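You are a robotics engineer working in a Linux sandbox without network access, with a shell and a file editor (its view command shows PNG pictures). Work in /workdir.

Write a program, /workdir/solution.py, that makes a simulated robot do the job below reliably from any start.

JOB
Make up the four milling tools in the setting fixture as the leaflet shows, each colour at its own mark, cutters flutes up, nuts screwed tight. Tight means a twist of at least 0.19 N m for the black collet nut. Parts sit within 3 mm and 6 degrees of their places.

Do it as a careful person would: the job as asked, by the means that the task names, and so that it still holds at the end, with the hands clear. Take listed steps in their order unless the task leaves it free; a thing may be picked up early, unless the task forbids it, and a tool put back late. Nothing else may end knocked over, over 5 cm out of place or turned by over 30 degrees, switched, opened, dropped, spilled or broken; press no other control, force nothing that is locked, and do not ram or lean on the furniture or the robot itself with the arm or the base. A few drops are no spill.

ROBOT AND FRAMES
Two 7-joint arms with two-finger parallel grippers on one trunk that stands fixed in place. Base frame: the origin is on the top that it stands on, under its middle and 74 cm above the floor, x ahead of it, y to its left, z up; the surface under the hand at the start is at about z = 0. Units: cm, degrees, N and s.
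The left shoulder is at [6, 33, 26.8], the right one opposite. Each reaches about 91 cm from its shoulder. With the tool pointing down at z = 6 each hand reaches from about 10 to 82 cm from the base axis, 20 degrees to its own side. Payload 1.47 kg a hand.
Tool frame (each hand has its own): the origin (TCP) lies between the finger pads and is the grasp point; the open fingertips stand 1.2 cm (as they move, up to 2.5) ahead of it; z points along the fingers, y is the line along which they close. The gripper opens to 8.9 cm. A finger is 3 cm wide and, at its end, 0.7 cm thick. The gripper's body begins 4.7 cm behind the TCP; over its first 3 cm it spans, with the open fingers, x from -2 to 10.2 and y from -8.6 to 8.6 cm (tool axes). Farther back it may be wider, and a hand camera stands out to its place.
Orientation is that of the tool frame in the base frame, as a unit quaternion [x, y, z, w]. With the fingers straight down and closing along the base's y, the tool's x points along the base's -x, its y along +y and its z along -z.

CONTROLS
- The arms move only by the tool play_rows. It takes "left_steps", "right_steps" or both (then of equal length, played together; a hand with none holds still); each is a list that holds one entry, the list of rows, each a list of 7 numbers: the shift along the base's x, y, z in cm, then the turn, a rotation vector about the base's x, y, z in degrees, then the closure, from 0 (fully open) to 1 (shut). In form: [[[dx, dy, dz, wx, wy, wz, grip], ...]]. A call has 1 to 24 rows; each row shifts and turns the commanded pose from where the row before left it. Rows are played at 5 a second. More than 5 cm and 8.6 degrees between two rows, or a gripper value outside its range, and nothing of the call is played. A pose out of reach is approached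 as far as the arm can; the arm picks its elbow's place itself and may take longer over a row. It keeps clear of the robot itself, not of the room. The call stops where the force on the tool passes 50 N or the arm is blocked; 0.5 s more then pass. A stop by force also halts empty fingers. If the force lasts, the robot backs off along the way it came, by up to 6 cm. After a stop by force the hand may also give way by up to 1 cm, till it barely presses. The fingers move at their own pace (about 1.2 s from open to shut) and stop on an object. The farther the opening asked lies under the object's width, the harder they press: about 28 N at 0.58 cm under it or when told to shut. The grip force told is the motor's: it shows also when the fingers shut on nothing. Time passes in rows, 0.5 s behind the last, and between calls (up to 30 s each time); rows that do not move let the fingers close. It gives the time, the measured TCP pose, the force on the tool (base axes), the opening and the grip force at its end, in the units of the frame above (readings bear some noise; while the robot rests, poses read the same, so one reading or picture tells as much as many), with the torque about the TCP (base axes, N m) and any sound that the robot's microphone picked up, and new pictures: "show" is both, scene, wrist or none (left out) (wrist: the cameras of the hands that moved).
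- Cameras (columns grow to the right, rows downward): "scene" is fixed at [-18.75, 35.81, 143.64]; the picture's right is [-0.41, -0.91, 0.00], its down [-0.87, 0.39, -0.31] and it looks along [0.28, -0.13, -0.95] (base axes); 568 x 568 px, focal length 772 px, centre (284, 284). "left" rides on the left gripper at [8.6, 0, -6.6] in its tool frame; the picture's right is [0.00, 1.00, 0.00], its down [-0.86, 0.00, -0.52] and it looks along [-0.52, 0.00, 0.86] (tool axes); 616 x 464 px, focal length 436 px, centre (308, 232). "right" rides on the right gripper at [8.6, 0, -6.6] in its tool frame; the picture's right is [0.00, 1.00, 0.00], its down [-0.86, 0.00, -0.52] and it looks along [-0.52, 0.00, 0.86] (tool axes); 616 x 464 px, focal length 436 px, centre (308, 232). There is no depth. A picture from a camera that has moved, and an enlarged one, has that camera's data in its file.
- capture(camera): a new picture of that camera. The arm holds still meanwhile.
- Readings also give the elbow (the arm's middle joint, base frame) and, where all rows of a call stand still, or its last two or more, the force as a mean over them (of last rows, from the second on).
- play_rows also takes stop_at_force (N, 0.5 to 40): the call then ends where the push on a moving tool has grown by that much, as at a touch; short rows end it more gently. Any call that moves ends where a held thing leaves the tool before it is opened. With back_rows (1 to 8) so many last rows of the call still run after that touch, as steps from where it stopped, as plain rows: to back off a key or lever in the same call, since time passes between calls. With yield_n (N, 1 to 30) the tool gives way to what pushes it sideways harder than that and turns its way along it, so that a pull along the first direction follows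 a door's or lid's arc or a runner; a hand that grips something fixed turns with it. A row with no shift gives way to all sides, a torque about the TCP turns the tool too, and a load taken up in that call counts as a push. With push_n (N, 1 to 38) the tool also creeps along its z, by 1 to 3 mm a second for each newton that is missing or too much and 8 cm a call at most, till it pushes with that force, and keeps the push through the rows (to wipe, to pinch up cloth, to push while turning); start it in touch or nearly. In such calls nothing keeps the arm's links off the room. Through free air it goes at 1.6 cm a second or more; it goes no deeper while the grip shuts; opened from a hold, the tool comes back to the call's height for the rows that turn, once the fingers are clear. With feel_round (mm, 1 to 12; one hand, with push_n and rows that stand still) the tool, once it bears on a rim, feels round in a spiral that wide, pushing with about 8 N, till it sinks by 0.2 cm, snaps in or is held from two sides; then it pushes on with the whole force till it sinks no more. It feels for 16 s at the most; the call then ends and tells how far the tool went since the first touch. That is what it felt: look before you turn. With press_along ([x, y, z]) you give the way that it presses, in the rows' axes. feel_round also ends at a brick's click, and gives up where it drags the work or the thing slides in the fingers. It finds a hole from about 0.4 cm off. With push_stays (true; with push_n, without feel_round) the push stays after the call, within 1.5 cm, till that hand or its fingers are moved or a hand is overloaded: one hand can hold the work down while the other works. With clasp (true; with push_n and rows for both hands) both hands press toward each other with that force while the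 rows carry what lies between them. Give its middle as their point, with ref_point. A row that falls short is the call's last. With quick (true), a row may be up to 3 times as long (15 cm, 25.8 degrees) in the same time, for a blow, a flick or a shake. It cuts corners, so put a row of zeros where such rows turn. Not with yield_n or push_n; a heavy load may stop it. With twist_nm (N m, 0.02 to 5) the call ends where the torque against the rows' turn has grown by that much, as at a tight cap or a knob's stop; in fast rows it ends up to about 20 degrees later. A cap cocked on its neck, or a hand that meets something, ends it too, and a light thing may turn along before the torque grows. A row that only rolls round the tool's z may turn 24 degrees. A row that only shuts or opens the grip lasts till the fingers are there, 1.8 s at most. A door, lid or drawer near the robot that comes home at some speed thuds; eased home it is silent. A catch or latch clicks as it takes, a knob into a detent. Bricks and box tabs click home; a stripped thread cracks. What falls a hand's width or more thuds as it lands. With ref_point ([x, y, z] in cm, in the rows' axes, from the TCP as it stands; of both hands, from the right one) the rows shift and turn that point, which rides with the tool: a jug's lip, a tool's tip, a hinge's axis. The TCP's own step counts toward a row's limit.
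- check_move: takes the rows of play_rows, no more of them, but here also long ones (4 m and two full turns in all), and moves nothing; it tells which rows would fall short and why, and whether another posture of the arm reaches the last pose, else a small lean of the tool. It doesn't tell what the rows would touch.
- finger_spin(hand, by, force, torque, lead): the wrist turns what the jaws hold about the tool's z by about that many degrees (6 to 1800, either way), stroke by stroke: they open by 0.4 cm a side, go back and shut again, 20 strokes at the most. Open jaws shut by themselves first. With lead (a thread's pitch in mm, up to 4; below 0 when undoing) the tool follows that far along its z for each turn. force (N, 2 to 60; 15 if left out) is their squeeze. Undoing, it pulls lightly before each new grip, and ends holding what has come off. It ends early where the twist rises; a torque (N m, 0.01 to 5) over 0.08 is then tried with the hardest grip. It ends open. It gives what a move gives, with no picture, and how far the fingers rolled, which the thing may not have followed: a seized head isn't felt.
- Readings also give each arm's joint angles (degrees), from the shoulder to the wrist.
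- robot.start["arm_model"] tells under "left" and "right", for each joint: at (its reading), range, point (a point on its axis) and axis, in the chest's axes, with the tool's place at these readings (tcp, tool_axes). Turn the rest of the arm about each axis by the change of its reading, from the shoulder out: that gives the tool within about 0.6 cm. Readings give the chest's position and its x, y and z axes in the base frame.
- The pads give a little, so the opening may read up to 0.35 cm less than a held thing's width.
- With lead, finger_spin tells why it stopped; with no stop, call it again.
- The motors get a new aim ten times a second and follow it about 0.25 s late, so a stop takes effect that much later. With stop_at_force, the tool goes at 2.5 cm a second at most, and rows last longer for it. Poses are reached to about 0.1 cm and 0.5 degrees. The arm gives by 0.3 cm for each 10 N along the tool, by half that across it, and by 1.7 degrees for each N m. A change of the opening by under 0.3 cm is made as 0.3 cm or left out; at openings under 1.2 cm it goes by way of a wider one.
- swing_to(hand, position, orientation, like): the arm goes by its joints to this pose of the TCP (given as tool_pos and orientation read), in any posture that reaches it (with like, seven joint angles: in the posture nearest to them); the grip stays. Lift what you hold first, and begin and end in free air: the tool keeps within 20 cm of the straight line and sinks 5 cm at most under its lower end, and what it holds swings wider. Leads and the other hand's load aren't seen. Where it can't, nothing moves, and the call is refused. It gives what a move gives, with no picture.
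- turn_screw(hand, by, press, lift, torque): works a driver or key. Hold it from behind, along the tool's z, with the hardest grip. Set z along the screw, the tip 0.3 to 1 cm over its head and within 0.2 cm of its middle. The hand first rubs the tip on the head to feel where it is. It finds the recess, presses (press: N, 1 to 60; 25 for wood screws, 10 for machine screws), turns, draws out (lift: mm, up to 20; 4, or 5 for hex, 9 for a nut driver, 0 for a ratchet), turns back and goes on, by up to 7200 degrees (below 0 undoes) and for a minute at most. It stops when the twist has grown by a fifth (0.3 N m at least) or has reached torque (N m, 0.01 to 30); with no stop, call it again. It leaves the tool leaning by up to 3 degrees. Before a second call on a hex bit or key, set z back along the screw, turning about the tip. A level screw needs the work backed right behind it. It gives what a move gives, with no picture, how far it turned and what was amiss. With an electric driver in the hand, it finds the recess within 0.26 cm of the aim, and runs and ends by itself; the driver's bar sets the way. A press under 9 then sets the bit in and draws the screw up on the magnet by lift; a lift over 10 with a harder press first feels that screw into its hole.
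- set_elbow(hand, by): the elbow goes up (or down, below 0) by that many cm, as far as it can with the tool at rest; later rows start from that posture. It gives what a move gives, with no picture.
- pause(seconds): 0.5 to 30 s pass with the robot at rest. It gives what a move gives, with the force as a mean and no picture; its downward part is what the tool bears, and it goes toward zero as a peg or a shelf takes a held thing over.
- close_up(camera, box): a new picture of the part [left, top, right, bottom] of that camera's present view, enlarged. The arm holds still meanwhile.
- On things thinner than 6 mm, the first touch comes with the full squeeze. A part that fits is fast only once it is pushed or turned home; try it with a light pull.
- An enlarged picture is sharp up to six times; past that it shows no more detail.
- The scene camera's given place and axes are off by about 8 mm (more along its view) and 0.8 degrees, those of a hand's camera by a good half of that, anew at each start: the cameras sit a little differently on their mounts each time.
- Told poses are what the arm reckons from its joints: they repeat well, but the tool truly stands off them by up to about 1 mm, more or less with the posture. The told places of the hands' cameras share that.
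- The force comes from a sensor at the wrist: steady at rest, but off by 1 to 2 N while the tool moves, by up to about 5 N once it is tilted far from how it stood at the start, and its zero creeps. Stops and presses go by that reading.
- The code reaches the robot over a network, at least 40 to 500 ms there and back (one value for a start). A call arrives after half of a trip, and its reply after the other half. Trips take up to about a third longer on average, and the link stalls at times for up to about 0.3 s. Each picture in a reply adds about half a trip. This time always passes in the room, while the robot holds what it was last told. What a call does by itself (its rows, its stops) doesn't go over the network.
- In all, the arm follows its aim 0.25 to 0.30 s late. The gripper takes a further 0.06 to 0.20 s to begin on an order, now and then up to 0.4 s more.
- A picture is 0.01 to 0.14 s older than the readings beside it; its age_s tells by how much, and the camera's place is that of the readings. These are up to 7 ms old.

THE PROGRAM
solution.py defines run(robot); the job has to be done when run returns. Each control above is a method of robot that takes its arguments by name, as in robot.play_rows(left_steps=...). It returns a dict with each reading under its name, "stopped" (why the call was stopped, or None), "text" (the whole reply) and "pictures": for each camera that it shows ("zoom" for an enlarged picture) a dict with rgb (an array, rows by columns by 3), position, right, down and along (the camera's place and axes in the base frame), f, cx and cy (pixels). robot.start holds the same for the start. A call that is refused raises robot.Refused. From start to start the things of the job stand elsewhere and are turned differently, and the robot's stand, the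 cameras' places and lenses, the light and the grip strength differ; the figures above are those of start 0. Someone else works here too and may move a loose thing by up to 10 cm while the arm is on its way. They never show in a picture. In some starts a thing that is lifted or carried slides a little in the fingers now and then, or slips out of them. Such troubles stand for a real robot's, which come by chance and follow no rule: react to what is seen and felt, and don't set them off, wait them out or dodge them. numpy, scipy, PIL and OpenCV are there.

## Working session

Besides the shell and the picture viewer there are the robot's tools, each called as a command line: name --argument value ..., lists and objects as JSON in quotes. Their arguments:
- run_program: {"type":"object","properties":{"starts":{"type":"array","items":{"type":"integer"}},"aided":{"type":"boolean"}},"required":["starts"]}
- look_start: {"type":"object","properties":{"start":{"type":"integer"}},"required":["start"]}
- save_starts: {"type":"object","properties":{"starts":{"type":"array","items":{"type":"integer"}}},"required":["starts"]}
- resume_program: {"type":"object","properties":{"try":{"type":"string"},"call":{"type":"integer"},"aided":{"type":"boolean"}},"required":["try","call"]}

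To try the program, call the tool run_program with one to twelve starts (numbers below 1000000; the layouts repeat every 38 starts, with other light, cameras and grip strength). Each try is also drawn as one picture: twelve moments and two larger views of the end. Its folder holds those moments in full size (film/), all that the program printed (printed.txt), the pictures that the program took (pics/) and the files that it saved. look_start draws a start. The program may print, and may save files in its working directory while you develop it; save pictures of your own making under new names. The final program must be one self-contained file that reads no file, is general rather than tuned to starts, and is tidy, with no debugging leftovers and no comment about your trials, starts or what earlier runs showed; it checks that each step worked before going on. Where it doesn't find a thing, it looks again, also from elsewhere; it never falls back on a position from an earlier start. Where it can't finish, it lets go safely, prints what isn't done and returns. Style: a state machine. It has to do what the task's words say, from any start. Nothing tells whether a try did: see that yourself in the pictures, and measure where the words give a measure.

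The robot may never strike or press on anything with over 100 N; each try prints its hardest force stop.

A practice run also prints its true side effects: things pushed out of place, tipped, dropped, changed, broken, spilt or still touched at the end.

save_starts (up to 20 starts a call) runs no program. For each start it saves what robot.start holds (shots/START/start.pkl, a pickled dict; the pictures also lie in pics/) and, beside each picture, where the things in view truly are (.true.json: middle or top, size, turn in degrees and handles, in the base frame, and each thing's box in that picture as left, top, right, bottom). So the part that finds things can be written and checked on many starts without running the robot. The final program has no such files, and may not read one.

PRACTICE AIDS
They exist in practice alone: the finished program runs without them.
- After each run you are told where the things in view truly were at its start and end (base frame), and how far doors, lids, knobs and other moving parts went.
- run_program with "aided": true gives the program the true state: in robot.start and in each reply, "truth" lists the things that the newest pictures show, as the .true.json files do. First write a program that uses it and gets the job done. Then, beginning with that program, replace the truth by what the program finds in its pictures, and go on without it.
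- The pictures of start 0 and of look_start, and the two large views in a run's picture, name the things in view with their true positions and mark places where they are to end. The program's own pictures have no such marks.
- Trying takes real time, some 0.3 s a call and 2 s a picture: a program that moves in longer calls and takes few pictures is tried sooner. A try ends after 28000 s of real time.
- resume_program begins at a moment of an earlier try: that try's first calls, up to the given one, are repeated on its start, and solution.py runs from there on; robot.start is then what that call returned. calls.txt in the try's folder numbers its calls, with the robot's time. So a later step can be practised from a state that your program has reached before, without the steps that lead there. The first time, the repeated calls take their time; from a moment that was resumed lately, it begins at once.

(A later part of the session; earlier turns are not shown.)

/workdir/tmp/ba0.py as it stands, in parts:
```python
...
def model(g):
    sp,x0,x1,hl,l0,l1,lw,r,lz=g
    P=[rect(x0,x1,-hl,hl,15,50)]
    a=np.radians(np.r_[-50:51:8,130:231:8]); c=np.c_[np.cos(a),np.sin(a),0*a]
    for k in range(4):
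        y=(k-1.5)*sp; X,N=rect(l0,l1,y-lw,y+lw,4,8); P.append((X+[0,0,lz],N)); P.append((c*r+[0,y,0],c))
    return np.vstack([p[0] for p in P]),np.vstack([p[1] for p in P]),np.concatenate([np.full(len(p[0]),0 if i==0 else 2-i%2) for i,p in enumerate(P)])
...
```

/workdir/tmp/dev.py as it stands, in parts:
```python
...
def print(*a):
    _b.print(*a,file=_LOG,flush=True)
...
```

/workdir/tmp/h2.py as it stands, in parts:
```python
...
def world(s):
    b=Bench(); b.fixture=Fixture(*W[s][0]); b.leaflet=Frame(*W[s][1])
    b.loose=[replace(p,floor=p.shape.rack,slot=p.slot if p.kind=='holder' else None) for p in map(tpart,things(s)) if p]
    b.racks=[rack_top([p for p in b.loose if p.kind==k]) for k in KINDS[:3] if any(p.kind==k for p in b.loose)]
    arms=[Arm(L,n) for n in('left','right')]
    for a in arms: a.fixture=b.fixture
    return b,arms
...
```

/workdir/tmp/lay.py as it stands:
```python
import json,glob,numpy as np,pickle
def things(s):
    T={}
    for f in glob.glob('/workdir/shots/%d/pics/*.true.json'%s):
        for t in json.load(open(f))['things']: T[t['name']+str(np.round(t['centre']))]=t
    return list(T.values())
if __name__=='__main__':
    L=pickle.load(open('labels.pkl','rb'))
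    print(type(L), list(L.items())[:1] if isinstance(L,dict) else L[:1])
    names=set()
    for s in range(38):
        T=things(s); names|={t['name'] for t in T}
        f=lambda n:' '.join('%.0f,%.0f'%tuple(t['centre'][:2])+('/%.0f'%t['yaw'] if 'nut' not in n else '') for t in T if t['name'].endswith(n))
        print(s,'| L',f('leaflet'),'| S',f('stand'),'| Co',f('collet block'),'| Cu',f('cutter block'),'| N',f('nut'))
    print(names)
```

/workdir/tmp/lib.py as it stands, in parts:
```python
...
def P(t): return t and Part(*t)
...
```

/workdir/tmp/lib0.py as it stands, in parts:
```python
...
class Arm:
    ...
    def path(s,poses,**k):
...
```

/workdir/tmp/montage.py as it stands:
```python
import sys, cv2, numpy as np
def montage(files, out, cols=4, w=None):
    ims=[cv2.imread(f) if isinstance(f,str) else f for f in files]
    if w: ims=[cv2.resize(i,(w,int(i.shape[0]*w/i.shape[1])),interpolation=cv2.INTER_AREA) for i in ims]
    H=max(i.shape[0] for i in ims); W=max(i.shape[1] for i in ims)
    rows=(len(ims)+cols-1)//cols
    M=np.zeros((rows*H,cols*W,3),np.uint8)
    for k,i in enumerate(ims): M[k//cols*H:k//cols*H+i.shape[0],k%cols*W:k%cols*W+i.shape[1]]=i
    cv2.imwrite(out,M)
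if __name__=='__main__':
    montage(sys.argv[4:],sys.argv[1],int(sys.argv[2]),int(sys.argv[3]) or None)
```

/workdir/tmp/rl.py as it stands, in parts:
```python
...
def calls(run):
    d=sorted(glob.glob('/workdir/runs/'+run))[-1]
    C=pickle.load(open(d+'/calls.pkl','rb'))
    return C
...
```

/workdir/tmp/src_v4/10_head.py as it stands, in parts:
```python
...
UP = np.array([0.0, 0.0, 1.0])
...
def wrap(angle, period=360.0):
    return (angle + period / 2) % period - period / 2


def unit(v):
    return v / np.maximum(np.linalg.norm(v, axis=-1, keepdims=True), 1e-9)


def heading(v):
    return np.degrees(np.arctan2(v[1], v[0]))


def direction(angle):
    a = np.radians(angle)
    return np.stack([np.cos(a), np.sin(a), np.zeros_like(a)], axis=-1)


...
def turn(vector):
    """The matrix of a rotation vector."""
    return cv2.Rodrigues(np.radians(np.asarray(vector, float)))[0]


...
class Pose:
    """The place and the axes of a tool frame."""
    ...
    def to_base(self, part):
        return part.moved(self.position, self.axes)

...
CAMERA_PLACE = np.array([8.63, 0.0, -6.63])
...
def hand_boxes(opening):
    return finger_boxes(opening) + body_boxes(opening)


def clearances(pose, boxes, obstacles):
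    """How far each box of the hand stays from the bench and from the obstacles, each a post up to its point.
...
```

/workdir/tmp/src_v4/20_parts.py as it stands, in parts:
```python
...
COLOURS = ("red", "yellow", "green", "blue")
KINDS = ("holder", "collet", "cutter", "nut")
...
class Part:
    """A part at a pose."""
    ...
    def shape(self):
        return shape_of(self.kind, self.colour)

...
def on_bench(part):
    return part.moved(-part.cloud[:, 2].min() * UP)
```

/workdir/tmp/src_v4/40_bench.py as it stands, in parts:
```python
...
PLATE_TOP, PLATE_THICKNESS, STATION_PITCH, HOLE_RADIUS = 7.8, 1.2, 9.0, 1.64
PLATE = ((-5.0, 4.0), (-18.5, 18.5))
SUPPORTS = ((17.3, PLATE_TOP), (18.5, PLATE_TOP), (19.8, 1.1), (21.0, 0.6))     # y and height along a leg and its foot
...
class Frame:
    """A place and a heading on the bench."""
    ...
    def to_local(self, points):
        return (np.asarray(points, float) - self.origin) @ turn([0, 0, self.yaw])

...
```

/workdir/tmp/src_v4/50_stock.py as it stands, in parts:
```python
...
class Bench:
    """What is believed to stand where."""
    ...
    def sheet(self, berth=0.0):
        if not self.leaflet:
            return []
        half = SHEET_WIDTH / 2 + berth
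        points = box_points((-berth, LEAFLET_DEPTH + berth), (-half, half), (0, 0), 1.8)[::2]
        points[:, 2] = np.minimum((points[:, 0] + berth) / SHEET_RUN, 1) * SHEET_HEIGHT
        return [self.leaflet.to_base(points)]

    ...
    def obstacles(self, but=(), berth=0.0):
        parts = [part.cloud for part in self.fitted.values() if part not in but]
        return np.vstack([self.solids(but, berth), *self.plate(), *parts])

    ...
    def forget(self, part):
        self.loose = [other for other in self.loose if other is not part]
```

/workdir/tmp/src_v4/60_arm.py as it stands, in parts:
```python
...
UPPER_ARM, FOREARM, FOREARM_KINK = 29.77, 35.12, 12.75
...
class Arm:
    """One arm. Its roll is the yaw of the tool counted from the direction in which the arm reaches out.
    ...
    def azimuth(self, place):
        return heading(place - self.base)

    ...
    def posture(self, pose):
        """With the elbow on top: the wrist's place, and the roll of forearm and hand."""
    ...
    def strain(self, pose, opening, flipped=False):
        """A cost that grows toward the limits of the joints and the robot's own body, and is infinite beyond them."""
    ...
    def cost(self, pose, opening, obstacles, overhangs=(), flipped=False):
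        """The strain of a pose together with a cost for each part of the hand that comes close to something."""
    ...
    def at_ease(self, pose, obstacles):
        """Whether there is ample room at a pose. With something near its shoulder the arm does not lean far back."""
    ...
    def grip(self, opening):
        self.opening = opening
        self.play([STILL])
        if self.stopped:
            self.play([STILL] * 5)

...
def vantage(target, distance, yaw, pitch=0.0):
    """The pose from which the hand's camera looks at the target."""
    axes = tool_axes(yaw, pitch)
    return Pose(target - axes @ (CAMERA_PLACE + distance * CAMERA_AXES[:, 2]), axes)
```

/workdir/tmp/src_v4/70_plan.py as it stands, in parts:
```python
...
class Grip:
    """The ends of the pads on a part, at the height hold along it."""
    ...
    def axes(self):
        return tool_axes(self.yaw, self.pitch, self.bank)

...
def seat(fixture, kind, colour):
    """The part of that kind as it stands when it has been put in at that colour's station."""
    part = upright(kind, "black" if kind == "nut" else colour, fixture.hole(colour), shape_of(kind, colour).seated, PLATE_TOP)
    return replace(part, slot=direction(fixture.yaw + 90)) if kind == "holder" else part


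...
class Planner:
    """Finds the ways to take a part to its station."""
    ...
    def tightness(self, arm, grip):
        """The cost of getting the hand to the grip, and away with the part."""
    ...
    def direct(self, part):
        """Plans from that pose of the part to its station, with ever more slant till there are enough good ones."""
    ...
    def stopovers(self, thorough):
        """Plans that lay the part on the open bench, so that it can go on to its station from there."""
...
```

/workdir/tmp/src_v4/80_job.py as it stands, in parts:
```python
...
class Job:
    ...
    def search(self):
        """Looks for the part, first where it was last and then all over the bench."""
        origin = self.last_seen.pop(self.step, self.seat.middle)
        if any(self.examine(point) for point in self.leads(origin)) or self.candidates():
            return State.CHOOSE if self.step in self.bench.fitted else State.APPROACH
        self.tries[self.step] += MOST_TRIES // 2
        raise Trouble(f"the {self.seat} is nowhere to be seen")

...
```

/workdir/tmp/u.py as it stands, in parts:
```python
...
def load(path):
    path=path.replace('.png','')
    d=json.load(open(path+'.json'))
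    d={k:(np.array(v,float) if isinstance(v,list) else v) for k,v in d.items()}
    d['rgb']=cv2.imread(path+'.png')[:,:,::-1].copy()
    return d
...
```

```bash
cd /workdir/tmp; cat rl.py | head -20; cat > k1.py <<'E'
from lib import *
import re,sys
class L: latest={'chest position':[0,0,26.8]}
A={n:Arm(L,n) for n in('left','right')}
def limbs(a,pose):
    wrist=a.posture(pose)[0]; reach=wrist-a.shoulder; s=np.linalg.norm(reach)
    c=(s*s+UPPER_ARM**2-FOREARM**2)/(2*s*UPPER_ARM); r=reach/s; up=unit(UP-r[2]*r)
    c=min(c,1); elbow=a.shoulder+UPPER_ARM*(c*r+np.sqrt(1-c*c)*up)
    return a.shoulder,elbow,wrist
def fk(model,j):
    J=model['joints'] if 'joints' in model else None
    R=np.eye(3); t=np.zeros(3); out=[]
    for q,a in zip(J,j):
        p=np.array(q['point'],float); ax=np.array(q['axis'],float); out.append((R@p+t+[0,0,26.8],R@ax))
        r=turn(ax*(a-q['at'])); t=R@(p-r@p)+t; R=R@r
    return out
def dist(P,pts):
    d=P[:,None]-pts; d[...,2]=np.maximum(d[...,2],0); return np.linalg.norm(d,axis=2).min()
if __name__=='__main__':
  C=calls('046_start352'); m=C[0][2]['arm_model']; print(m['left'])
  for run in ('046_start352','046_start375'): print(calls(run)[0][2]['cal']['leaflet'],calls(run)[0][2]['cal']['left'][2])
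  W=pickle.load(open('worlds.pkl','rb'))
  for s in sorted(W): print(s,W[s][0][0][:2].round(),round(W[s][0][1]),W[s][1][0][:2].round(),round(W[s][1][1]),end=' | ')
E
python3 k1.py
```

```text
import pickle, glob, cv2, numpy as np
def calls(run):
    d=sorted(glob.glob('/workdir/runs/'+run))[-1]
    C=pickle.load(open(d+'/calls.pkl','rb'))
    return C
def dec(p): return dict(p,rgb=cv2.imdecode(p['rgb'],1)) if p['rgb'].ndim<3 else p
def shots(run):
    "yield (call no, arm, picture, last readings, truth)"
    last=None
    for n,(name,k,r) in enumerate(calls(run)):
        if 'time_s' in r: last=r
        for c,p in r.get('pictures',{}).items():
            if n: yield n,k.get('camera',c),dec(p),last,r.get('truth')
{'at': [42.6, -15.58, 5.19, 107.38, 1.38, 88.06, -132.38], 'range': [[-175.0, 175.0], [-116.0, 118.0], [-175.0, 175.0], [-3.0, 181.0], [-175.0, 175.0], [-95.0, 178.0], [-175.0, 175.0]], 'point': [[6.0, 33.0, 0.0], [6.0, 33.0, 0.0], [0.21, 38.33, 28.23], [3.6, 34.57, 29.63], [26.73, 8.99, 36.26], [26.73, 8.99, 36.26], [31.87, 3.38, 26.57]], 'axis': [[0.0, 0.0, -1.0], [0.6769, 0.7361, 0.0], [0.1976, -0.1818, -0.9633], [0.7382, 0.6741, 0.0243], [-0.6745, 0.7375, 0.0326], [0.7379, 0.6749, 0.0003], [-0.0011, 0.0007, 1.0]], 'slides': [False, False, False, False, False, False, False], 'tcp': [31.88, 3.37, 11.59], 'tool_axes': [[-1.0, -0.0011, -0.0011], [-0.0011, 1.0, -0.0007], [0.0011, -0.0007, -1.0]]}
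(array([29.58,  1.36, -0.  ]), np.float64(-180.6850008119939)) (array([36.08, -0.05,  7.8 ]), np.float64(-180.08500081199386))
(array([29.31, -1.53, -0.  ]), np.float64(-179.49677785473565)) (array([36.01, -0.02,  7.8 ]), np.float64(-179.89677785473566))
0 [29. 15.] 0 [43. 25.] -8 | 1 [29. 15.] 0 [49. 15.] 0 | 2 [29. 15.] 0 [49. 16.] 2 | 3 [29. -5.] 0 [49.  4.] -1 | 4 [29. 15.] 0 [41. 15.] -7 | 5 [29.  5.] 0 [41. 13.] 8 | 6 [29.  5.] 0 [44.  8.] 0 | 7 [29. -5.] 0 [46. -6.] 7 | 8 [29. -5.] 0 [50. -3.] 1 | 9 [29. 15.] 0 [43. 11.] 1 | 10 [36.  0.] -180 [27.  0.] -184 | 11 [29. -5.] 0 [50. -7.] 3 | 12 [29. 15.] 0 [50. 14.] 0 | 13 [ 29. -15.] 0 [40. -4.] 1 | 14 [29. 15.] 0 [40. 12.] 2 | 15 [29. 15.] 0 [42. 15.] 10 | 16 [ 29. -15.] 0 [ 44. -12.] 2 | 17 [29.  5.] 0 [45.  4.] 5 | 18 [29.  5.] 0 [49.  4.] 3 | 19 [29. 15.] 0 [43. 22.] 2 | 20 [ 29. -15.] 0 [ 45. -13.] -8 | 21 [29.  5.] 0 [44. 11.] -5 | 22 [29. 15.] 0 [38. 12.] 0 | 23 [29. 15.] 0 [48. 23.] 0 | 24 [29. 15.] 0 [47. 14.] -1 | 25 [24. 20.] 0 [45. 20.] 0 | 26 [29.  5.] 0 [49. -0.] -2 | 27 [29. 15.] 0 [47. 14.] 9 | 28 [29. -5.] 0 [45. -2.] -11 | 29 [29.  5.] 0 [41.  7.] -1 | 30 [ 29. -15.] 0 [ 46. -16.] -1 | 31 [ 29. -15.] 0 [ 50. -15.] 1 | 32 [29. 15.] 0 [50. 18.] 1 | 33 [36. -0.] -180 [26. -1.] -182 | 34 [29. 15.] 0 [40. 16.] 13 | 35 [24. 20.] 0 [42. 17.] 3 | 36 [29. 15.] 0 [40. 14.] 9 | 37 [29. -5.] 0 [50. -5.] -1 | 
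```

```bash
cd /workdir/tmp; cat > k2.py <<'E'
from k1 import *
import os
def fk(m,j):
    R=np.eye(3); t=np.zeros(3); out=[]; Rs=[]
    for p,ax,at,a in zip(np.array(m['point']),np.array(m['axis']),m['at'],j):
        out.append(R@p+t+[0,0,26.8]); Rs.append(R@ax)
        r=turn(ax*(a-at)); t=R@(p-r@p)+t; R=R@r
    return np.array(out),np.array(Rs)
if __name__=='__main__':
  rows=[]
  for d in sorted(glob.glob('../runs/*')):
    s=int(d.split('start')[1])
    if s%38 not in(10,33) or not os.path.exists(d+'/calls.pkl'): continue
    run=os.path.basename(d)
    try: C=calls(run); m=C[0][2]['arm_model']
    except Exception: continue
    ll=[l for l in open(d+'/log.txt') if l.startswith(' leaflet')]
    if len(ll)<2: continue
    x=[float(v) for v in re.findall(r'-?\d+\.?\d*',ll[1])[:3]]; lf=Frame(np.array([x[0],x[1],0]),x[2])
    for n,(name,k,r) in enumerate(C):
        if 'time_s' not in r or not n: continue
        h=k.get('hand') or ('left' if 'left_steps' in k else 'right')
        mm=re.search(r'the %s ([a-z ]+) leant on something, up to (\d+)'%h,r['text'])
        rows.append((run,n,h,np.array(r[h+'_joint angles']),Pose(np.array(r[h+'_tool_pos']),Rotation.from_quat(r[h+'_orientation']).as_matrix()),*fk(m[h],r[h+'_joint angles']),lf,mm and mm.groups(),r.get('ctx',{}).get('state',[''])[-1:]))
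  pickle.dump([(a,b,c,d,(e.position,e.axes),f,g,(h.origin,h.yaw),i,j) for a,b,c,d,e,f,g,h,i,j in rows],open('k2.pkl','wb'))
  print(len(rows),{r[0] for r in rows})
E
python3 k2.py; cat > k3.py <<'E'
from k2 import *
rows=pickle.load(open('k2.pkl','rb')); last=None
for run,n,h,j,pose,pts,ax,lf,mm,st in rows:
    b=Bench(); b.leaflet=Frame(*lf); S=b.sheet()[0]; pose=Pose(*pose)
    seg=lambda a,c,lo=0:dist(np.linspace(a+(c-a)*lo,c,12),S)
    act=seg(pts[0],pts[3],.2),seg(pts[3],pts[4]),seg(pts[4],pts[4])
    s,e,w=limbs(A[h],pose); pre=seg(s,e,.2),seg(e,w),seg(w,w)
    key=(run,tuple(np.round(j/12)))
    if (mm or act[0]<10.5 or min(act[1:])<9) and key!=last:
        print(run[:3]+run[-3:],n,h[0],*st,','.join('%.0f'%v for v in j[:6]),'act',np.round(act,1),'pre',np.round(pre,1),*(mm or ''))
    last=key
E
python3 k3.py | cut -c1-130 | awk 'NR<=70'
```

```text
3734 {'044_start314', '039_start238', '039_start261', '046_start352', '040_start276', '046_start375'}
039238 115 l carry -73,-31,118,98,30,69 act [ 9.9 22.4 27.4] pre [10.2 25.5 28.6]
039238 116 l insert -74,-32,121,101,30,65 act [ 9.8 21.1 25.6] pre [10.1 24.5 27. ]
039238 120 l release -73,-31,118,98,29,68 act [ 9.9 22.4 27.4] pre [10.3 25.6 28.6]
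039238 172 l carry 32,28,34,80,-14,86 act [ 9.5 25.6 34.9] pre [ 9.5 25.3 34.2]
039238 186 l carry 24,21,33,89,-9,92 act [10.4 27.2 36.4] pre [10.3 27.  35.9]
039238 187 l insert 24,22,33,92,-10,90 act [10.2 27.  35. ] pre [10.1 26.6 34.3]
039238 191 l release 25,22,33,89,-9,93 act [10.3 27.  36.4] pre [10.2 26.8 36. ]
039238 229 l carry 26,20,38,94,-13,71 act [10.4 27.3 32.4] pre [10.4 26.9 31.7]
039238 231 l insert 25,24,37,103,-18,58 act [10.1 25.2 26.9] pre [10.  23.8 25.8]
039238 234 l release 24,20,39,94,-13,70 act [10.5 27.3 32.4] pre [10.5 27.  31.7]
039238 238 l screw -66,-42,102,93,41,81 act [ 9.7 21.7 29.8] pre [10.4 26.8 31.3]
039238 239 l screw -66,-46,106,101,47,71 act [ 9.4 17.7 24.1] pre [10.  23.8 25.9]
039238 244 l screw -92,-24,144,103,16,58 act [ 9.9 22.  24.9] pre [10.  23.7 25.8]
039238 246 l screw -64,-53,100,100,54,75 act [ 9.2 16.  23.5] pre [10.  23.6 25.6]
039238 249 l screw -88,-25,140,103,19,58 act [ 9.9 21.8 24.7] pre [10.  23.7 25.7]
039238 251 l screw -64,-57,97,100,58,79 act [ 9.1 15.1 23.6] pre [10.  23.6 25.7]
039238 254 l screw -85,-26,137,104,21,58 act [ 9.8 21.4 24.4] pre [10.  23.6 25.6]
039238 256 l screw -64,-59,96,99,60,80 act [ 9.  14.5 23.6] pre [10.  23.6 25.7]
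039238 259 l screw -78,-31,127,103,28,61 act [ 9.7 20.5 24.3] pre [10.  23.6 25.6]
039238 261 l screw -76,-32,124,102,30,62 act [ 9.7 20.2 24.2] pre [10.  23.6 25.7]
039238 264 l screw -78,-31,127,103,28,61 act [ 9.7 20.4 24.2] pre [10.  23.6 25.6]
039238 267 l screw -76,-25,123,94,22,73 act [10.2 25.1 31. ] pre [10.5 27.  31.9]
039238 287 l screw -54,-59,74,113,55,91 act [ 9.9 19.  29.2] pre [12.2 27.6 30.5]
039238 289 l screw -55,-61,85,116,62,81 act [ 9.7 14.5 23. ] pre [11.3 23.6 24.8]
039238 296 l screw -55,-60,86,117,61,80 act [ 9.7 14.7 22.8] pre [11.3 23.5 24.6]
039238 301 l screw -55,-58,87,117,60,79 act [ 9.8 14.9 22.8] pre [11.3 23.4 24.7]
039238 306 l screw -55,-58,87,117,60,79 act [ 9.8 14.9 22.8] pre [11.3 23.4 24.6]
039238 336 l screw -52,-63,67,123,55,93 act [10.1 18.2 28.3] pre [13.1 26.8 29.3]
039238 337 l screw -52,-66,77,130,63,85 act [ 9.8 13.5 22.5] pre [12.5 22.7 23.7]
039238 344 l screw -50,-58,79,130,59,78 act [10.2 15.3 22.4] pre [12.5 22.6 23.6]
039238 381 l screw -52,-64,60,132,51,92 act [10.1 18.4 28.3] pre [13.8 26.  28.7]
039238 382 l screw -52,-66,70,141,60,83 act [10.  14.  22.3] pre [13.4 21.4 22.6]
039261 1 r survey 22,39,-48,45,29,104 act [ 9.7 26.4 59. ] pre [10.6 28.  59.1]
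039261 24 r survey -82,-52,24,134,19,96 act [ 9.3 22.9 38.7] pre [12.3 29.8 39.1]
039261 94 r carry 36,18,24,96,-8,68 act [10.1 26.8 31.2] pre [10.1 26.5 30.8]
039261 95 r insert 36,19,24,98,-9,65 act [10.  26.2 29.5] pre [10.  25.6 29. ]
039261 96 r insert 37,24,23,104,-12,54 act [ 9.5 23.3 25.1] pre [ 9.5 22.4 24.4]
039261 99 r release 36,20,24,100,-10,62 act [ 9.9 25.6 28.3] pre [ 9.9 25.  27.9]
039261 205 r approach 54,37,24,81,-8,58 act [ 8.  20.4 20.7] pre [ 8.4 19.5 20. ]
039261 206 r approach 55,38,24,83,-9,55 act [ 7.8 19.1 19.3] pre [ 8.3 18.2 18.5]
039261 207 r grasp 54,42,23,86,-10,48 act [ 7.3 16.3 16.4] pre [ 7.8 14.9 15.4]
039261 208 r grasp 55,42,23,86,-10,48 act [ 7.2 16.2 16.3] pre [ 7.8 14.9 15.4]
039261 210 r grasp 54,40,24,84,-9,53 act [ 7.6 18.3 18.5] pre [ 8.1 17.2 17.6]
039261 224 r insert 34,14,22,109,2,51 act [10.5 25.3 27.3] pre [10.4 24.8 27. ]
039261 292 l screw -55,-60,86,116,61,81 act [10.4 14.9 22.6] pre [15.  24.5 25.1]
040276 187 l search -11,-81,-37,166,-16,86 act [20.8 31.9 32.2] pre [17.6 26.2 29.4] upper arm 63
040276 189 l search -7,-84,-40,166,-19,88 act [20.9 32.2 32.4] pre [17.6 26.1 29.4] upper arm 19
040276 190 l search -16,-23,-34,110,-12,89 act [20.1 39.1 52.6] pre [19.  35.5 51.9] upper arm 7
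040276 256 l search -102,-60,27,143,15,89 act [14.4 21.2 36.1] pre [18.4 32.3 38. ] upper arm 30
040276 261 l search -28,-24,61,122,22,72 act [18.9 25.4 26. ] pre [19.2 26.1 26.5] upper arm 29
040276 499 l grasp 38,41,32,105,-40,26 act [12.7  5.3  5.7] pre [14.8  1.3  1.9]
040276 675 r approach 66,42,5,86,30,30 act [14.9  5.5  5.5] pre [15.2  5.5  5.5]
040276 676 r approach 64,46,7,86,30,26 act [13.9  3.2  3.8] pre [14.4  3.   3.6]
040276 683 r recover 65,42,6,86,27,30 act [14.9  5.4  5.4] pre [15.2  5.3  5.3]
040276 704 l carry 33,52,-0,60,54,115 act [ 9.2 15.6 36.2] pre [ 9.2 15.6 36.2]
040276 713 l inspect 33,52,0,60,54,115 act [ 9.2 15.6 36.1] pre [ 9.1 15.6 36.2]
040276 714 l insert 34,54,-2,61,54,114 act [ 8.7 15.  35.7] pre [ 8.7 15.1 35.7]
040276 715 l insert 34,56,-2,61,53,112 act [ 8.1 14.2 35.3] pre [ 8.1 14.3 35.3]
040276 718 l release 33,51,0,59,54,116 act [ 9.6 16.1 36.6] pre [ 9.6 16.2 36.6]
040276 773 l insert 48,26,26,107,-47,101 act [15.6  9.   9. ] pre [16.2  8.6  8.6]
040276 819 l approach -5,-22,30,166,26,35 act [19.6  6.4  6.4] pre [19.9  7.2  7.2]
040276 820 l grasp -6,-13,31,166,25,25 act [19.   4.4  4.4] pre [19.2  5.3  5.3]
040276 839 r grasp 47,48,25,85,-24,52 act [12.5  7.8  8.5] pre [14.3  6.1  6.8]
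044314 26 r survey -81,-52,24,134,18,96 act [10.3 22.4 42.7] pre [12.9 28.3 43. ]
044314 141 l insert 16,26,48,102,-22,62 act [10.4 27.2 29.5] pre [10.1 25.4 28.1]
044314 142 l insert 15,28,49,103,-25,60 act [10.4 26.8 28.7] pre [10.  24.8 27.1]
044314 204 l carry 23,32,47,80,-20,88 act [ 9.8 26.5 36.6] pre [ 9.5 25.8 35.5]
044314 221 l insert 16,26,43,94,-14,86 act [10.4 27.7 35.1] pre [10.  26.8 34.1]
044314 266 l insert 21,25,42,104,-19,59 act [10.3 26.5 28.6] pre [10.  24.9 27.3]
044314 273 l screw -64,-46,97,93,46,83 act [ 8.7 20.8 30.8] pre [10.3 27.3 32.4]
```

```bash
cd /workdir/tmp; python3 k3.py | grep '^046' | grep -E 'arm [0-9]|wrist [0-9]' | cut -c1-130 | awk '!s[$1 substr($5,1,6)]++' | head -30; python3 k3.py | grep -vE 'arm [0-9]|wrist [0-9]' | sed -E 's/.*act \[ *([0-9.]+).*/\1/' | sort -n | head -12 | tr '\n' ' '
```

```text
046352 167 r inspect -63,-72,40,128,62,118 act [ 8.5 17.  37. ] pre [17.5 31.6 35.9] upper arm 6
046352 294 l carry 18,59,17,62,38,122 act [ 7.6 23.  42. ] pre [ 6.9 22.3 42.2] upper arm 22
046352 300 l inspect 19,60,18,60,38,123 act [ 7.5 22.8 41.9] pre [ 6.8 22.1 42.1] upper arm 29
046352 384 r inspect -87,-61,55,104,67,126 act [ 9.  17.4 46.7] pre [16.5 33.8 45.7] upper arm 23
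046352 386 r inspect -107,-53,77,73,69,127 act [11.2 21.7 53.7] pre [15.4 31.5 53.7] upper arm 20
046352 641 r carry 10,64,34,60,37,125 act [14.2 27.8 43.5] pre [13.3 25.9 44. ] upper arm 58
046352 644 r recover -59,-37,110,92,28,68 act [12.1 22.1 24. ] pre [13.8 25.8 25.9] upper arm 15
046352 681 l search -10,-84,29,169,37,73 act [13.  16.3 17.3] pre [15.3 18.1 18.1] upper arm 19
046352 699 r carry 14,63,25,58,42,128 act [13.9 27.1 43.2] pre [13.2 25.6 43.5] upper arm 48
046352 708 r insert 14,65,25,59,40,126 act [13.9 26.8 41.9] pre [13.1 25.3 42.2] upper arm 32
046352 709 r insert 15,69,25,56,37,125 act [13.7 25.9 40.5] pre [12.9 24.5 40.8] upper arm 58
046352 712 r release 13,61,27,60,42,127 act [14.1 27.7 44.2] pre [13.3 26.  44.5] upper arm 23
046375 391 l inspect -82,-82,35,124,68,137 act [ 5.3  9.7 37.8] pre [17.5 32.  36.1] upper arm 7
4.6 6.5 6.5 6.6 6.8 7. 7.1 7.2 7.3 7.3 7.4 7.4 
```

```bash
cd /workdir/tmp; python3 sm.py '046*' 210 | grep -E '^==|nowhere|no hand|Not done' | cut -c1-230
```

```text
== 046_start345
#591 gcut X (29,7,0 t90) #711 !search: is nowhere to be seen #829 !search: is nowhere to be seen
#990; swings; 8; Not done: green cutter not fitted, green nut not fitted, green nut not tight
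== 046_start352
#1217 bnut #1448 !search: is nowhere to be seen #1747 !search: is nowhere to be seen
== 046_start358
== 046_start362
#379 rcut X (26,-5,8 t90) #523 !search: is nowhere to be seen (26,-5,8 t90) #650 !search: is nowhere to be seen (26,-5,8 t90)
#1060; swings; 15; Not done: red cutter not fitted, red nut not fitted, red nut not tight
== 046_start367
#126 ghol X (27,14,2 t82) #189 !approach: no hand can take to its place (19,11,2 t76) #217 !approach: no hand can take to its place (19,11,2 t76) #229 !approach: no hand can take to its place (19,11,2 t76)
#973; swings; 16; Not done: green holder not fitted, green collet not fitted, green cutter not fitted, green nut not fitted, gre
== 046_start372
#808; swings; 6; #442 passed its limit at 50; #468 passed its limit at 54; #471 passed its limit at 56; #475 passed its limit at 50; #494 passed its limit at 50; #498 passed its limit at 50; #500 passed its limit at 50; Not done: 
== 046_start375
#515 ycut X (34,6,1 t94) #665 !search: is nowhere to be seen #792 !search: is nowhere to be seen
#987; swings; 14; #391 leant on something, up to 7 N; Not done: yellow cutter not fitted, yellow nut not fitted, yellow nut not tight
== 046_start377
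#238 rcol X (26,18,1 t82) #354 !search: is nowhere to be seen #461 !search: is nowhere to be seen (26,18,1 t82)
#1142; swings; 20; Not done: red collet not fitted, red cutter not fitted, yellow cutter not fitted, red nut not fitted, yellow n
```

```bash
cd /workdir; grep -n "^def \|^class \|    def " src/30_vision.py | tr -s ' ' | tr '\n' ';' | cut -c1-2600; echo; sed -n '/^def sightings/,/^def find_stored/p' src/30_vision.py | head -60
```

```text
9:class Camera:;12: def __init__(self):;17:class View:;20: def __init__(self, picture, camera, tcp, opening):;28: def refresh(self):;33: def remount(self, mount):;37: def project(self, points):;41: def project_edge(self, points, tangents):;46: def ray(self, pixel):;49: def on_level(self, pixel, z):;53: def scale_at(self, point):;57: def blank(self):;60: def fill(self, canvas, points, value):;67: def smooth(self):;71: def grain(self):;77: def mask(self, name):;96: def without(self, bodies, parts=()):;107: def read(self, name, points):;111: def blobs(self, name, least=6, bridge=3):;118:def pick(image, pixels):;124:def sample(image, pixels):;129:class Edges:;136: def __init__(self, view, points, tangents, drawn, seen, reach):;156: def misses(self, points):;161:def solve(misses, start, spread, tolerance):;163: def residuals(x):;169:def climb(score, start, steps, halvings):;189:def draw_paint(view, part):;205:def overlap(view, part, reach):;222: def cut(image, margin):;240:def bare_outline(view, part, others):;250:def part_edges(view, part, reach, others):;254:def likeness(view, part, motions=np.zeros((1, 6)), others=()):;270:def best_motion(views, part, motions, others=()):;280:def level_shifts(reach, spacing=0.1):;284:def sightings(views, kind, colour):;299:def best_pose(views, rivals, freedom=np.ones(6), basis=np.eye(3)):;316:def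 find_pose(views, kind, colour, point):;325:def find_held(views, held, hold):;336:def fit_part(views, part, spread, basis=np.eye(3), others=(), reaches=(3, 2, 1.5)):;341: def motion(x):;344: def carry(points, x):;358:def evidence(views, part, reach=0.5):;368:def seeds(view, kind, colour):;380:def find_stored(views, kind, colour, allowed):;393:def distinct(scored, apart):;402:def find_slot(views, holder):;

def sightings(views, kind, colour):
    """Points where lines of sight to that paint meet, as (number of views, point), the surest first."""
    rays = [unit(np.reshape([view.ray(pixel) for pixel in seeds(view, kind, colour)], (-1, 3))) for view in views]
    heights, slack, found = np.arange(-0.8, 17, 0.15), 0.3 + 0.4 * shape_of(kind, colour).radius, []
    for view, own in zip(views, rays):
        for ray in own:
            points = view.eye + np.outer((heights - view.eye[2]) / min(ray[2], -0.05), ray)
            support = -abs(heights - 1.2) / 80
            for other, its in zip(views, rays):
                gaps = np.linalg.norm(np.cross((points - other.eye)[:, None], its), axis=2)
                support += np.exp(-(gaps.min(axis=1, initial=99) / slack) ** 2)
            found.append((support.max(), points[support.argmax()]))
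    return sorted(found, key=lambda pair: -pair[0])


def best_pose(views, rivals, freedom=np.ones(6), basis=np.eye(3)):
    """Refines rival poses of a part and gives the best with its likeness.

    freedom tells how freely it shifts along and turns about the axes of basis.
    """
    scatter = ((np.random.default_rng(0).normal(size=(120, 6)) * freedom).reshape(-1, 3) @ basis.T).reshape(-1, 6)
    scatter[0] = 0
    shift = 0.1 + 0.15 * rivals[0].shape.width / 2
    for spreads, keep in (([(shift, 0), (0, 8)], 12), ([(shift, 0), (0, 6), (shift / 2, 2)], 4), ([(shift / 2, 4), (0.05, 2)], 4)):
        for spread in spreads:
            scored = [best_motion(views, part, scatter * np.repeat(spread, 3)) for part in rivals]
            rivals = [part for _, part in sorted(scored, key=lambda pair: -pair[0])]
        rivals = rivals[:keep]
    fitted = [fit_part(views, part, np.repeat((0.3, 5), 3) * freedom, basis) for part in rivals]
    return max((best_motion(views, part, scatter[:1]) for part in fitted), key=lambda pair: pair[0])


def find_pose(views, kind, colour, point):
    """The pose of a part that lies anyhow, with its paint near the point."""
    middle = np.mean(shape_of(kind, colour).painted)
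    axes = [turn(tilt * direction(yaw)) @ UP for tilt, count in ((0, 1), (28, 6), (56, 12), (85, 20), (115, 12), (180, 1))
            for yaw in np.arange(count) * 360 / count]
    return best_pose(views, [Part(kind, colour, point + lift * UP - middle * axis, axis)
                             for axis in axes for lift in ((-0.8, 0.0, 0.8, 1.6) if abs(axis[2]) > 0.99 else (0.0,))])[1]


def find_held(views, held, hold):
    """The part in the fingers of the first view's hand, where it may have slid or swung about the height hold."""
    pose = views[0].pose
    part = pose.to_base(held)
    rivals = [part.moved(-slide * UP, turn(swing * pose.axes[:, 1]), part.at(hold))
              for swing in range(-96, 97, 12) for slide in (0.0, 0.7)]
    alike, found = best_pose(views, rivals, np.array([1, 0.1, 1, 0.1, 1, 0.1]), pose.axes)
    print(" held", part, np.round([likeness(v, part)[0] for v in views], 2), np.round([likeness(v, found)[0] for v in views], 2), (pose.to_tool(found).foot - held.foot).round(2), round(angle_between(part.axis, found.axis), 1), found.at(found.shape.length / 2).round(2), round(found.tilt, 1))  # DEV
    return pose.to_tool(found) if alike > PRESENT else held


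def fit_part(views, part, spread, basis=np.eye(3), others=(), reaches=(3, 2, 1.5)):
    """Lays the part's outline on the edges in the views.

    spread tells how far it may shift along and turn about the axes of basis. The others may hide some of it.
    """
    def motion(x):
        return basis @ x[:3], turn(basis @ x[3:]), part.middle
```

```bash
cd /workdir/tmp; nproc; cat > u1.py <<'E'
from h2 import *
from multiprocessing import Pool
def hidden(b,eye,points):
    x,y,z=b.fixture.to_local(np.linspace(points,eye,120)).T
    return ((x>PLATE[0][0])&(x<PLATE[0][1])&(abs(y)<PLATE[1][1])&(z<0)&((z>-PLATE_THICKNESS)|(abs(y)>SUPPORTS[0][0]))).any(axis=-1).mean()>.4
def setup(i):
    rng=np.random.default_rng(i); s=sorted(W)[i%38]; b,arms=world(s)
    kind=rng.choice(['cutter','cutter','collet','nut']); col=rng.choice(COLOURS)
    for k,c in product(KINDS,COLOURS):
        st=seat(b.fixture,k,c); P=[p for p in b.loose if (p.kind,p.colour)==(k,st.colour)]
        if P: b.forget(P[0])
        if (k,c)==(kind,col): break
        b.fitted[k,c]=st
    loc=np.array([rng.uniform(-4,3),rng.uniform(-13,13),-7.8]); ax=direction(rng.uniform(0,360))
    if kind=='nut' and rng.random()<.5: ax=UP
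    part=on_bench(Part(str(kind),st.colour,b.fixture.to_base(loc)-ax*st.shape.length/2,ax)); b.loose.append(part)
    return s,b,arms,part,str(col),loc
def one(i):
    s,b,arms,part,col,loc=setup(i); o='%2d %s %s %4.0f:'%(s,part.kind[:3],loc[:2].round(),wrap(heading(part.axis)-b.fixture.yaw,180))
    obs=b.obstacles()
    for d,p in((24,-20),(24,-32),(32,-22),(32,-32)):
        o+=' '
        for a in arms:
            n=0
            for r in range(-150,151,20):
                pose=vantage(part.middle,d,a.azimuth(part.middle)+r,p)
                n+=(not hidden(b,pose.position+pose.axes@CAMERA_PLACE,part.middle+UP)) and a.at_ease(pose,obs)
            o+='%d'%n
    t=time.time(); pl=Planner(arms,b,part,col); D=pl.direct(part)
    for th in(False,True):
        if not D: D=pl.stopovers(th)
    if D: q=min(D,key=lambda q:q.cost); o+=' %s%.0f n%d p%.0f sk%.0f'%(q.arm.name[0],q.cost,len(D),q.grip.pitch,q.grip.skew)+' lay'*bool(q.stopover)
    else: o+=' NONE'
    return o
if __name__=='__main__':
    with Pool(4) as p: R=p.map(one,range(38))
    for a,c in zip(R[::2],R[1::2]): print('%-62s|%s'%(a,c))
E
time OMP_NUM_THREADS=1 python3 u1.py
```

```text
2
Still running in the background as job /tmp/bash_jobs.1000/6d10e6594d18 (pid 12433).
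```

```bash
J=/tmp/bash_jobs.1000/6d10e6594d18; cat $J/rc $J/stdout; tail -5 $J/stderr; ps aux | grep u1.py | head -6 | cut -c1-120
```

```text
0
2
 0 nut [ -2. -12.]    6: 25 24 21 12 NONE                     | 1 cut [ 3. -9.]  -18: 77 56 85 33 r23 n1 p40 sk0
 2 nut [-2.  8.]   33: 10 51 20 61 NONE                       | 3 nut [-2.  8.]    0: 24 45 11 53 NONE
 4 col [-0. 12.]   29: 52 10 31 21 NONE                       | 5 col [2. 0.]  -77: 66 21 42 32 NONE
 6 cut [-2. -3.]  -45: 66 23 55 21 r181 n4 p55 sk22 lay       | 7 nut [2. 7.]   -0: 66 56 55 32 NONE
 8 col [ 3. -5.]  -76: 66 37 48 25 l41 n7 p50 sk83 lay        | 9 cut [-2.  3.]  -80: 55 30 62 41 NONE
10 nut [-3.  9.]   54: 46 36 36 23 NONE                       |11 cut [-1.  3.]   11: 89 67 78 32 NONE
12 col [ 3. -8.]   64: 87 85 85 53 NONE                       |13 nut [2. 8.]    0: 33 12 13 12 NONE
14 cut [-1.  5.]  -50: 43 11 31 40 NONE                       |15 nut [ 2. -4.]   16: 66 21 32 32 NONE
16 col [ -1. -11.]  -55: 13 14 14 14 NONE                     |17 col [-3.  2.]  -48: 32 43 20 11 r171 n4 p50 sk30 lay
18 nut [ 1. -6.]   30: 55 88 55 33 NONE                       |19 col [ 2. -6.]   22: 55 43 53 32 l37 n40 p35 sk22 lay
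20 nut [ -1. -10.]   -0: 14 23 14 13 NONE                     |21 cut [0. 5.]   32: 76 31 41 31 NONE
22 nut [ -3. -11.]    0: 33 11 21 10 NONE                     |23 cut [  0. -10.]   41: 99 65 86 52 NONE
24 cut [-1.  2.]    2: 65 52 62 51 r151 n2 p50 sk0            |25 col [-4. -7.]  -48: 10 32 10 22 l42 n16 p50 sk30 lay
26 nut [ -2. -11.]   77: 34 54 02 23 NONE                     |27 cut [ -2. -10.]  -63: 75 75 44 32 NONE
28 col [2. 7.]   12: 77 66 75 42 r25 n1 p40 sk0               |29 nut [-0.  1.]   -0: 78 11 41 21 NONE
30 cut [ -1. -11.]   33: 15 25 26 23 NONE                     |31 col [-4.  4.]  -10: 02 25 03 13 l99 n4 p40 sk0
32 nut [ 0. -3.]  -64: 33 64 42 63 NONE                       |33 nut [-0. 11.]  -88: 00 25 12 13 NONE
34 cut [ 2. -7.]   54: 66 42 43 32 NONE                       |35 cut [-1. 11.]  -19: 52 51 62 42 NONE
36 cut [-1. 10.]  -35: 21 10 21 20 NONE                       |37 cut [  1. -11.]   73: 68 37 37 36 NONE

real	16m22.026s
user	31m43.845s
sys	0m0.913s
agent    12465  0.0  0.0   4320  2644 ?        S    21:33   0:00 grep u1.py
```

```bash
cd /workdir/tmp; cat > u2.py <<'E'
from u1 import *
def one(i):
    s,b,arms,part,col,loc=setup(i); o='%2d %s %s %4.0f:'%(s,part.kind[:3],loc[:2].round(),wrap(heading(part.axis)-b.fixture.yaw,180))
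    pl=Planner(arms,b,part,col); c=Counter()
    holds=[part.shape.hold] if part.standing else part.shape.holds
    for a,h,y,p in product(arms,holds,np.arange(0,360,7.5)+heading(part.axis),range(35,66,5)):
        g=Grip(part,h,y,p,aslant=True)
        if not g.secure: continue
        if a.strain(g.pose,g.opening)==np.inf: continue
        if clearances(g.pose,hand_boxes(g.opening),np.vstack([pl.solids,a.posts])).min()<.05: continue
        c['a']+=1
        k=a.cost(g.pose,g.opening,pl.solids,pl.obstacles)
        if k<np.inf:
            c['b']+=1
            k+=a.cost(g.over,g.opening,pl.obstacles)
            if k<np.inf:
                c['c']+=1; c['d']+=k<30
                c['e']+=pl.tightness(a,g)<np.inf
    return o+' '+' '.join(str(c[k]) for k in 'abcde')
if __name__=='__main__':
    with Pool(2) as p: R=p.map(one,range(38))
    for a,c in zip(R[::2],R[1::2]): print('%-46s|%s'%(a,c))
E
time OMP_NUM_THREADS=1 timeout 500 python3 u2.py
```

```text
 0 nut [ -2. -12.]    6: 19 0 0 0 0           | 1 cut [ 3. -9.]  -18: 487 53 53 53 19
 2 nut [-2.  8.]   33: 62 0 0 0 0             | 3 nut [-2.  8.]    0: 205 1 1 0 0
 4 col [-0. 12.]   29: 75 0 0 0 0             | 5 col [2. 0.]  -77: 197 0 0 0 0
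 6 cut [-2. -3.]  -45: 495 3 3 0 2            | 7 nut [2. 7.]   -0: 249 0 0 0 0
 8 col [ 3. -5.]  -76: 148 2 2 2 0            | 9 cut [-2.  3.]  -80: 275 0 0 0 0
10 nut [-3.  9.]   54: 62 0 0 0 0             |11 cut [-1.  3.]   11: 563 13 13 6 0
12 col [ 3. -8.]   64: 115 0 0 0 0            |13 nut [2. 8.]    0: 200 0 0 0 0
14 cut [-1.  5.]  -50: 249 0 0 0 0            |15 nut [ 2. -4.]   16: 118 0 0 0 0
16 col [ -1. -11.]  -55: 91 0 0 0 0           |17 col [-3.  2.]  -48: 204 2 1 0 1
18 nut [ 1. -6.]   30: 124 0 0 0 0            |19 col [ 2. -6.]   22: 216 4 4 4 0
20 nut [ -1. -10.]   -0: 127 0 0 0 0          |21 cut [0. 5.]   32: 447 0 0 0 0
22 nut [ -3. -11.]    0: 114 1 1 0 1          |23 cut [  0. -10.]   41: 267 1 1 1 0
24 cut [-1.  2.]    2: 428 34 31 3 30         |25 col [-4. -7.]  -48: 40 0 0 0 0
26 nut [ -2. -11.]   77: 41 0 0 0 0           |27 cut [ -2. -10.]  -63: 211 0 0 0 0
28 col [2. 7.]   12: 238 6 6 6 0              |29 nut [-0.  1.]   -0: 267 0 0 0 0
30 cut [ -1. -11.]   33: 204 0 0 0 0          |31 col [-4.  4.]  -10: 205 38 35 9 35
32 nut [ 0. -3.]  -64: 94 0 0 0 0             |33 nut [-0. 11.]  -88: 57 0 0 0 0
34 cut [ 2. -7.]   54: 265 0 0 0 0            |35 cut [-1. 11.]  -19: 131 0 0 0 0
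36 cut [-1. 10.]  -35: 153 0 0 0 0            |37 cut [  1. -11.]   73: 218 0 0 0 0
real	0m19.010s
user	0m34.047s
sys	0m1.120s
```

```bash
cd /workdir/tmp; cat > k4.py <<'E'
from k2 import *
rows=pickle.load(open('k2.pkl','rb')); X=[]
for run,n,h,j,pose,pts,ax,lf,mm,st in rows:
    b=Bench(); b.leaflet=Frame(*lf); S=b.sheet()[0]; pose=Pose(*pose); a=A[h]
    s,e,w=limbs(a,pose)
    if run=='046_start352' and n in(349,350,352,485,487) or run=='040_start276' and n in (499,676,820):
        print(run,n,h,j[:6],pts[4],w,'%.1f %.1f'%(dist(np.linspace(pts[3],pts[4],12),S),dist(np.linspace(e,w,12),S)),mm)
    up=-ax[2]*np.sign(-ax[2]@(pts[3]-pts[0])); side=ax[1]
    if not(run=='040_start276' and n>180) and abs(j[2])<60 and j[1]>-60: X.append((pts[0],up,side,S,bool(mm and 'upper' in mm[0]),run,n,j,h))
for h in('left','right'):
  Y=[x for x in X if x[8]==h]; best=[]
  hit=np.array([x[4] for x in Y])
  for off,ln in product((-8,-6,-4,0,4,6,8),(6,9,12,15)):
    d=np.array([dist((x[0]+off*x[2]+ln*x[1])[None],x[3]) for x in Y]); best.append(((d[~hit]<d[hit].max()).sum(),off,ln,d[hit].min().round(1),d[hit].max().round(1),d[~hit].min().round(1)))
  print(h,hit.sum(),len(Y),[tuple(map(float,q)) for q in sorted(best)[:4]],Y[0][7][0],Y[0][2])
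E
python3 k4.py; grep -h "^ leaflet" ../runs/046_start352/log.txt | cut -c1-50 | awk '$NF!="None"' | head -12 | tr '\n' ' '
```

```text
040_start276 499 left [ 37.5  41.2  32.1 105.1 -40.1  26.2] [ 27.9  -10.83  25.25] [ 24.02 -11.56  25.14] 5.3 1.3 None
040_start276 676 right [64.4 46.5  7.  86.2 30.4 25.7] [25.53 18.74 25.83] [25.31 18.94 26.03] 3.2 3.0 None
040_start276 820 left [ -6.2 -12.8  31.1 166.5  25.3  25.4] [24.89 24.25 28.6 ] [25.03 25.76 28.46] 4.4 5.3 None
046_start352 349 left [  1.4 -40.8  54.8 168.2 -15.2  -0.3] [15.98 16.54 32.27] [19.67 16.41 36.38] 8.4 13.8 None
046_start352 350 left [ -2.3 -41.   59.2 167.8 -15.   -2. ] [16.1  16.15 31.62] [19.9  15.78 35.99] 7.9 13.7 ('wrist', '59')
046_start352 352 left [  1.1 -40.8  55.2 168.1 -15.2  -0.1] [15.99 16.46 32.24] [19.7  16.34 36.31] 8.3 13.8 ('wrist', '5')
046_start352 485 right [-72.5 -62.4 125.8  81.9  61.9  56.2] [21.21 21.45 26.44] [24.13 19.25 26.04] 6.2 10.4 ('wrist', '6')
046_start352 487 right [-72.7 -62.8 125.8  81.4  62.   55.7] [21.24 21.58 26.29] [24.24 19.39 25.94] 6.0 10.5 ('forearm', '27')
left 7 1717 [(0.0, -6.0, 12.0, 6.7, 7.4, 7.4), (0.0, -4.0, 9.0, 5.5, 6.1, 6.1), (0.0, -4.0, 12.0, 7.3, 8.0, 8.0), (1.0, -8.0, 9.0, 4.5, 5.2, 5.2)] 36.2 [0.59 0.81 0.  ]
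right 9 870 [(48.0, 8.0, 12.0, 10.0, 11.4, 7.7), (50.0, 8.0, 9.0, 8.1, 9.2, 5.6), (57.0, 8.0, 15.0, 12.3, 13.8, 9.4), (72.0, 6.0, 15.0, 13.4, 14.8, 9.7)] 62.3 [-0.89  0.46  0.  ]
 leaflet [  32.3   -1.9 -200.5] 0.25 0.29  leaflet [  28.3    0.6 -185.5] 1.32 1.21  leaflet [  28.6    1.3 -183.7] 0.84 0.94  leaflet [  28.6    1.1 -184.5] 0.87 0.99  leaflet [  29.     0.8 -187.1] 0.74 0.56  leaflet [  29.1   -0.4 -180.1] 0.4 0.18  leaflet [  28.6   -0.  -181.7] 0.6 0.32  leaflet [  29.2   -0.  -185.1] 0.76 0.69  leaflet [  30.9   -0.6 -175.3] 0.56 0.26  leaflet [  33.1    2.9 -164.1] 0.32 0.18  leaflet [  28.1   -5.  -203.9] 0.34 0.46  leaflet [  29.6    1.4 -180.7] 0.85 0.07 
```

```bash
cd /workdir/tmp; cat > k5.py <<'E'
from k2 import *
rows=pickle.load(open('k2.pkl','rb')); N=[];H=[]
for run,n,h,j,pose,pts,ax,lf,mm,st in rows:
    b=Bench(); b.leaflet=Frame(*lf); S=b.sheet()[0]; pose=Pose(*pose); a=A[h]
    s,e,w=limbs(a,pose); bulge=s+0.4*(e-s)+6*direction(a.azimuth(w)-90*a.side)
    v=(dist(bulge[None],S),dist(w[None],S))
    if not st or st[0] not in('grasp','insert'): continue
    if mm: H.append((n,*np.round(v,1).tolist(),mm[0]))
    elif run[:3] in('039','044'): N.append((*v,n))
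print(H); N=np.array(N); print(np.sort(N[:,0])[:60:4],np.sort(N[:,1])[:60:4],len(N))
E
python3 k5.py
```

```text
[(301, 5.0, 40.8, 'upper arm'), (302, 4.8, 40.4, 'upper arm'), (303, 4.8, 40.4, 'upper arm'), (350, 18.1, 13.7, 'wrist'), (351, 18.1, 13.6, 'wrist'), (352, 18.3, 13.8, 'wrist'), (360, 18.1, 13.7, 'wrist'), (361, 18.0, 13.7, 'wrist'), (362, 18.2, 13.7, 'wrist'), (370, 18.0, 13.8, 'wrist'), (371, 18.0, 13.8, 'wrist'), (372, 18.2, 13.8, 'wrist'), (380, 18.1, 13.6, 'wrist'), (381, 18.1, 13.6, 'wrist'), (382, 18.3, 13.6, 'wrist'), (393, 18.0, 13.7, 'wrist'), (394, 18.0, 13.7, 'wrist'), (395, 18.2, 13.7, 'wrist'), (406, 18.4, 14.1, 'wrist'), (485, 8.5, 10.4, 'wrist'), (486, 8.4, 10.4, 'forearm'), (487, 8.4, 10.5, 'forearm'), (488, 8.4, 10.5, 'forearm'), (489, 8.4, 10.4, 'forearm'), (708, 8.8, 42.2, 'upper arm'), (709, 8.3, 40.8, 'upper arm'), (710, 8.4, 40.7, 'upper arm')]
[10.93 11.01 11.16 11.67 11.85 11.9  11.97 12.11 12.16 12.28 12.33 12.37 12.49 12.6  12.69] [15.32 16.61 17.75 17.99 18.5  19.12 19.72 19.94 20.8  21.06 21.29 21.48 21.7  21.97 22.52] 345
```

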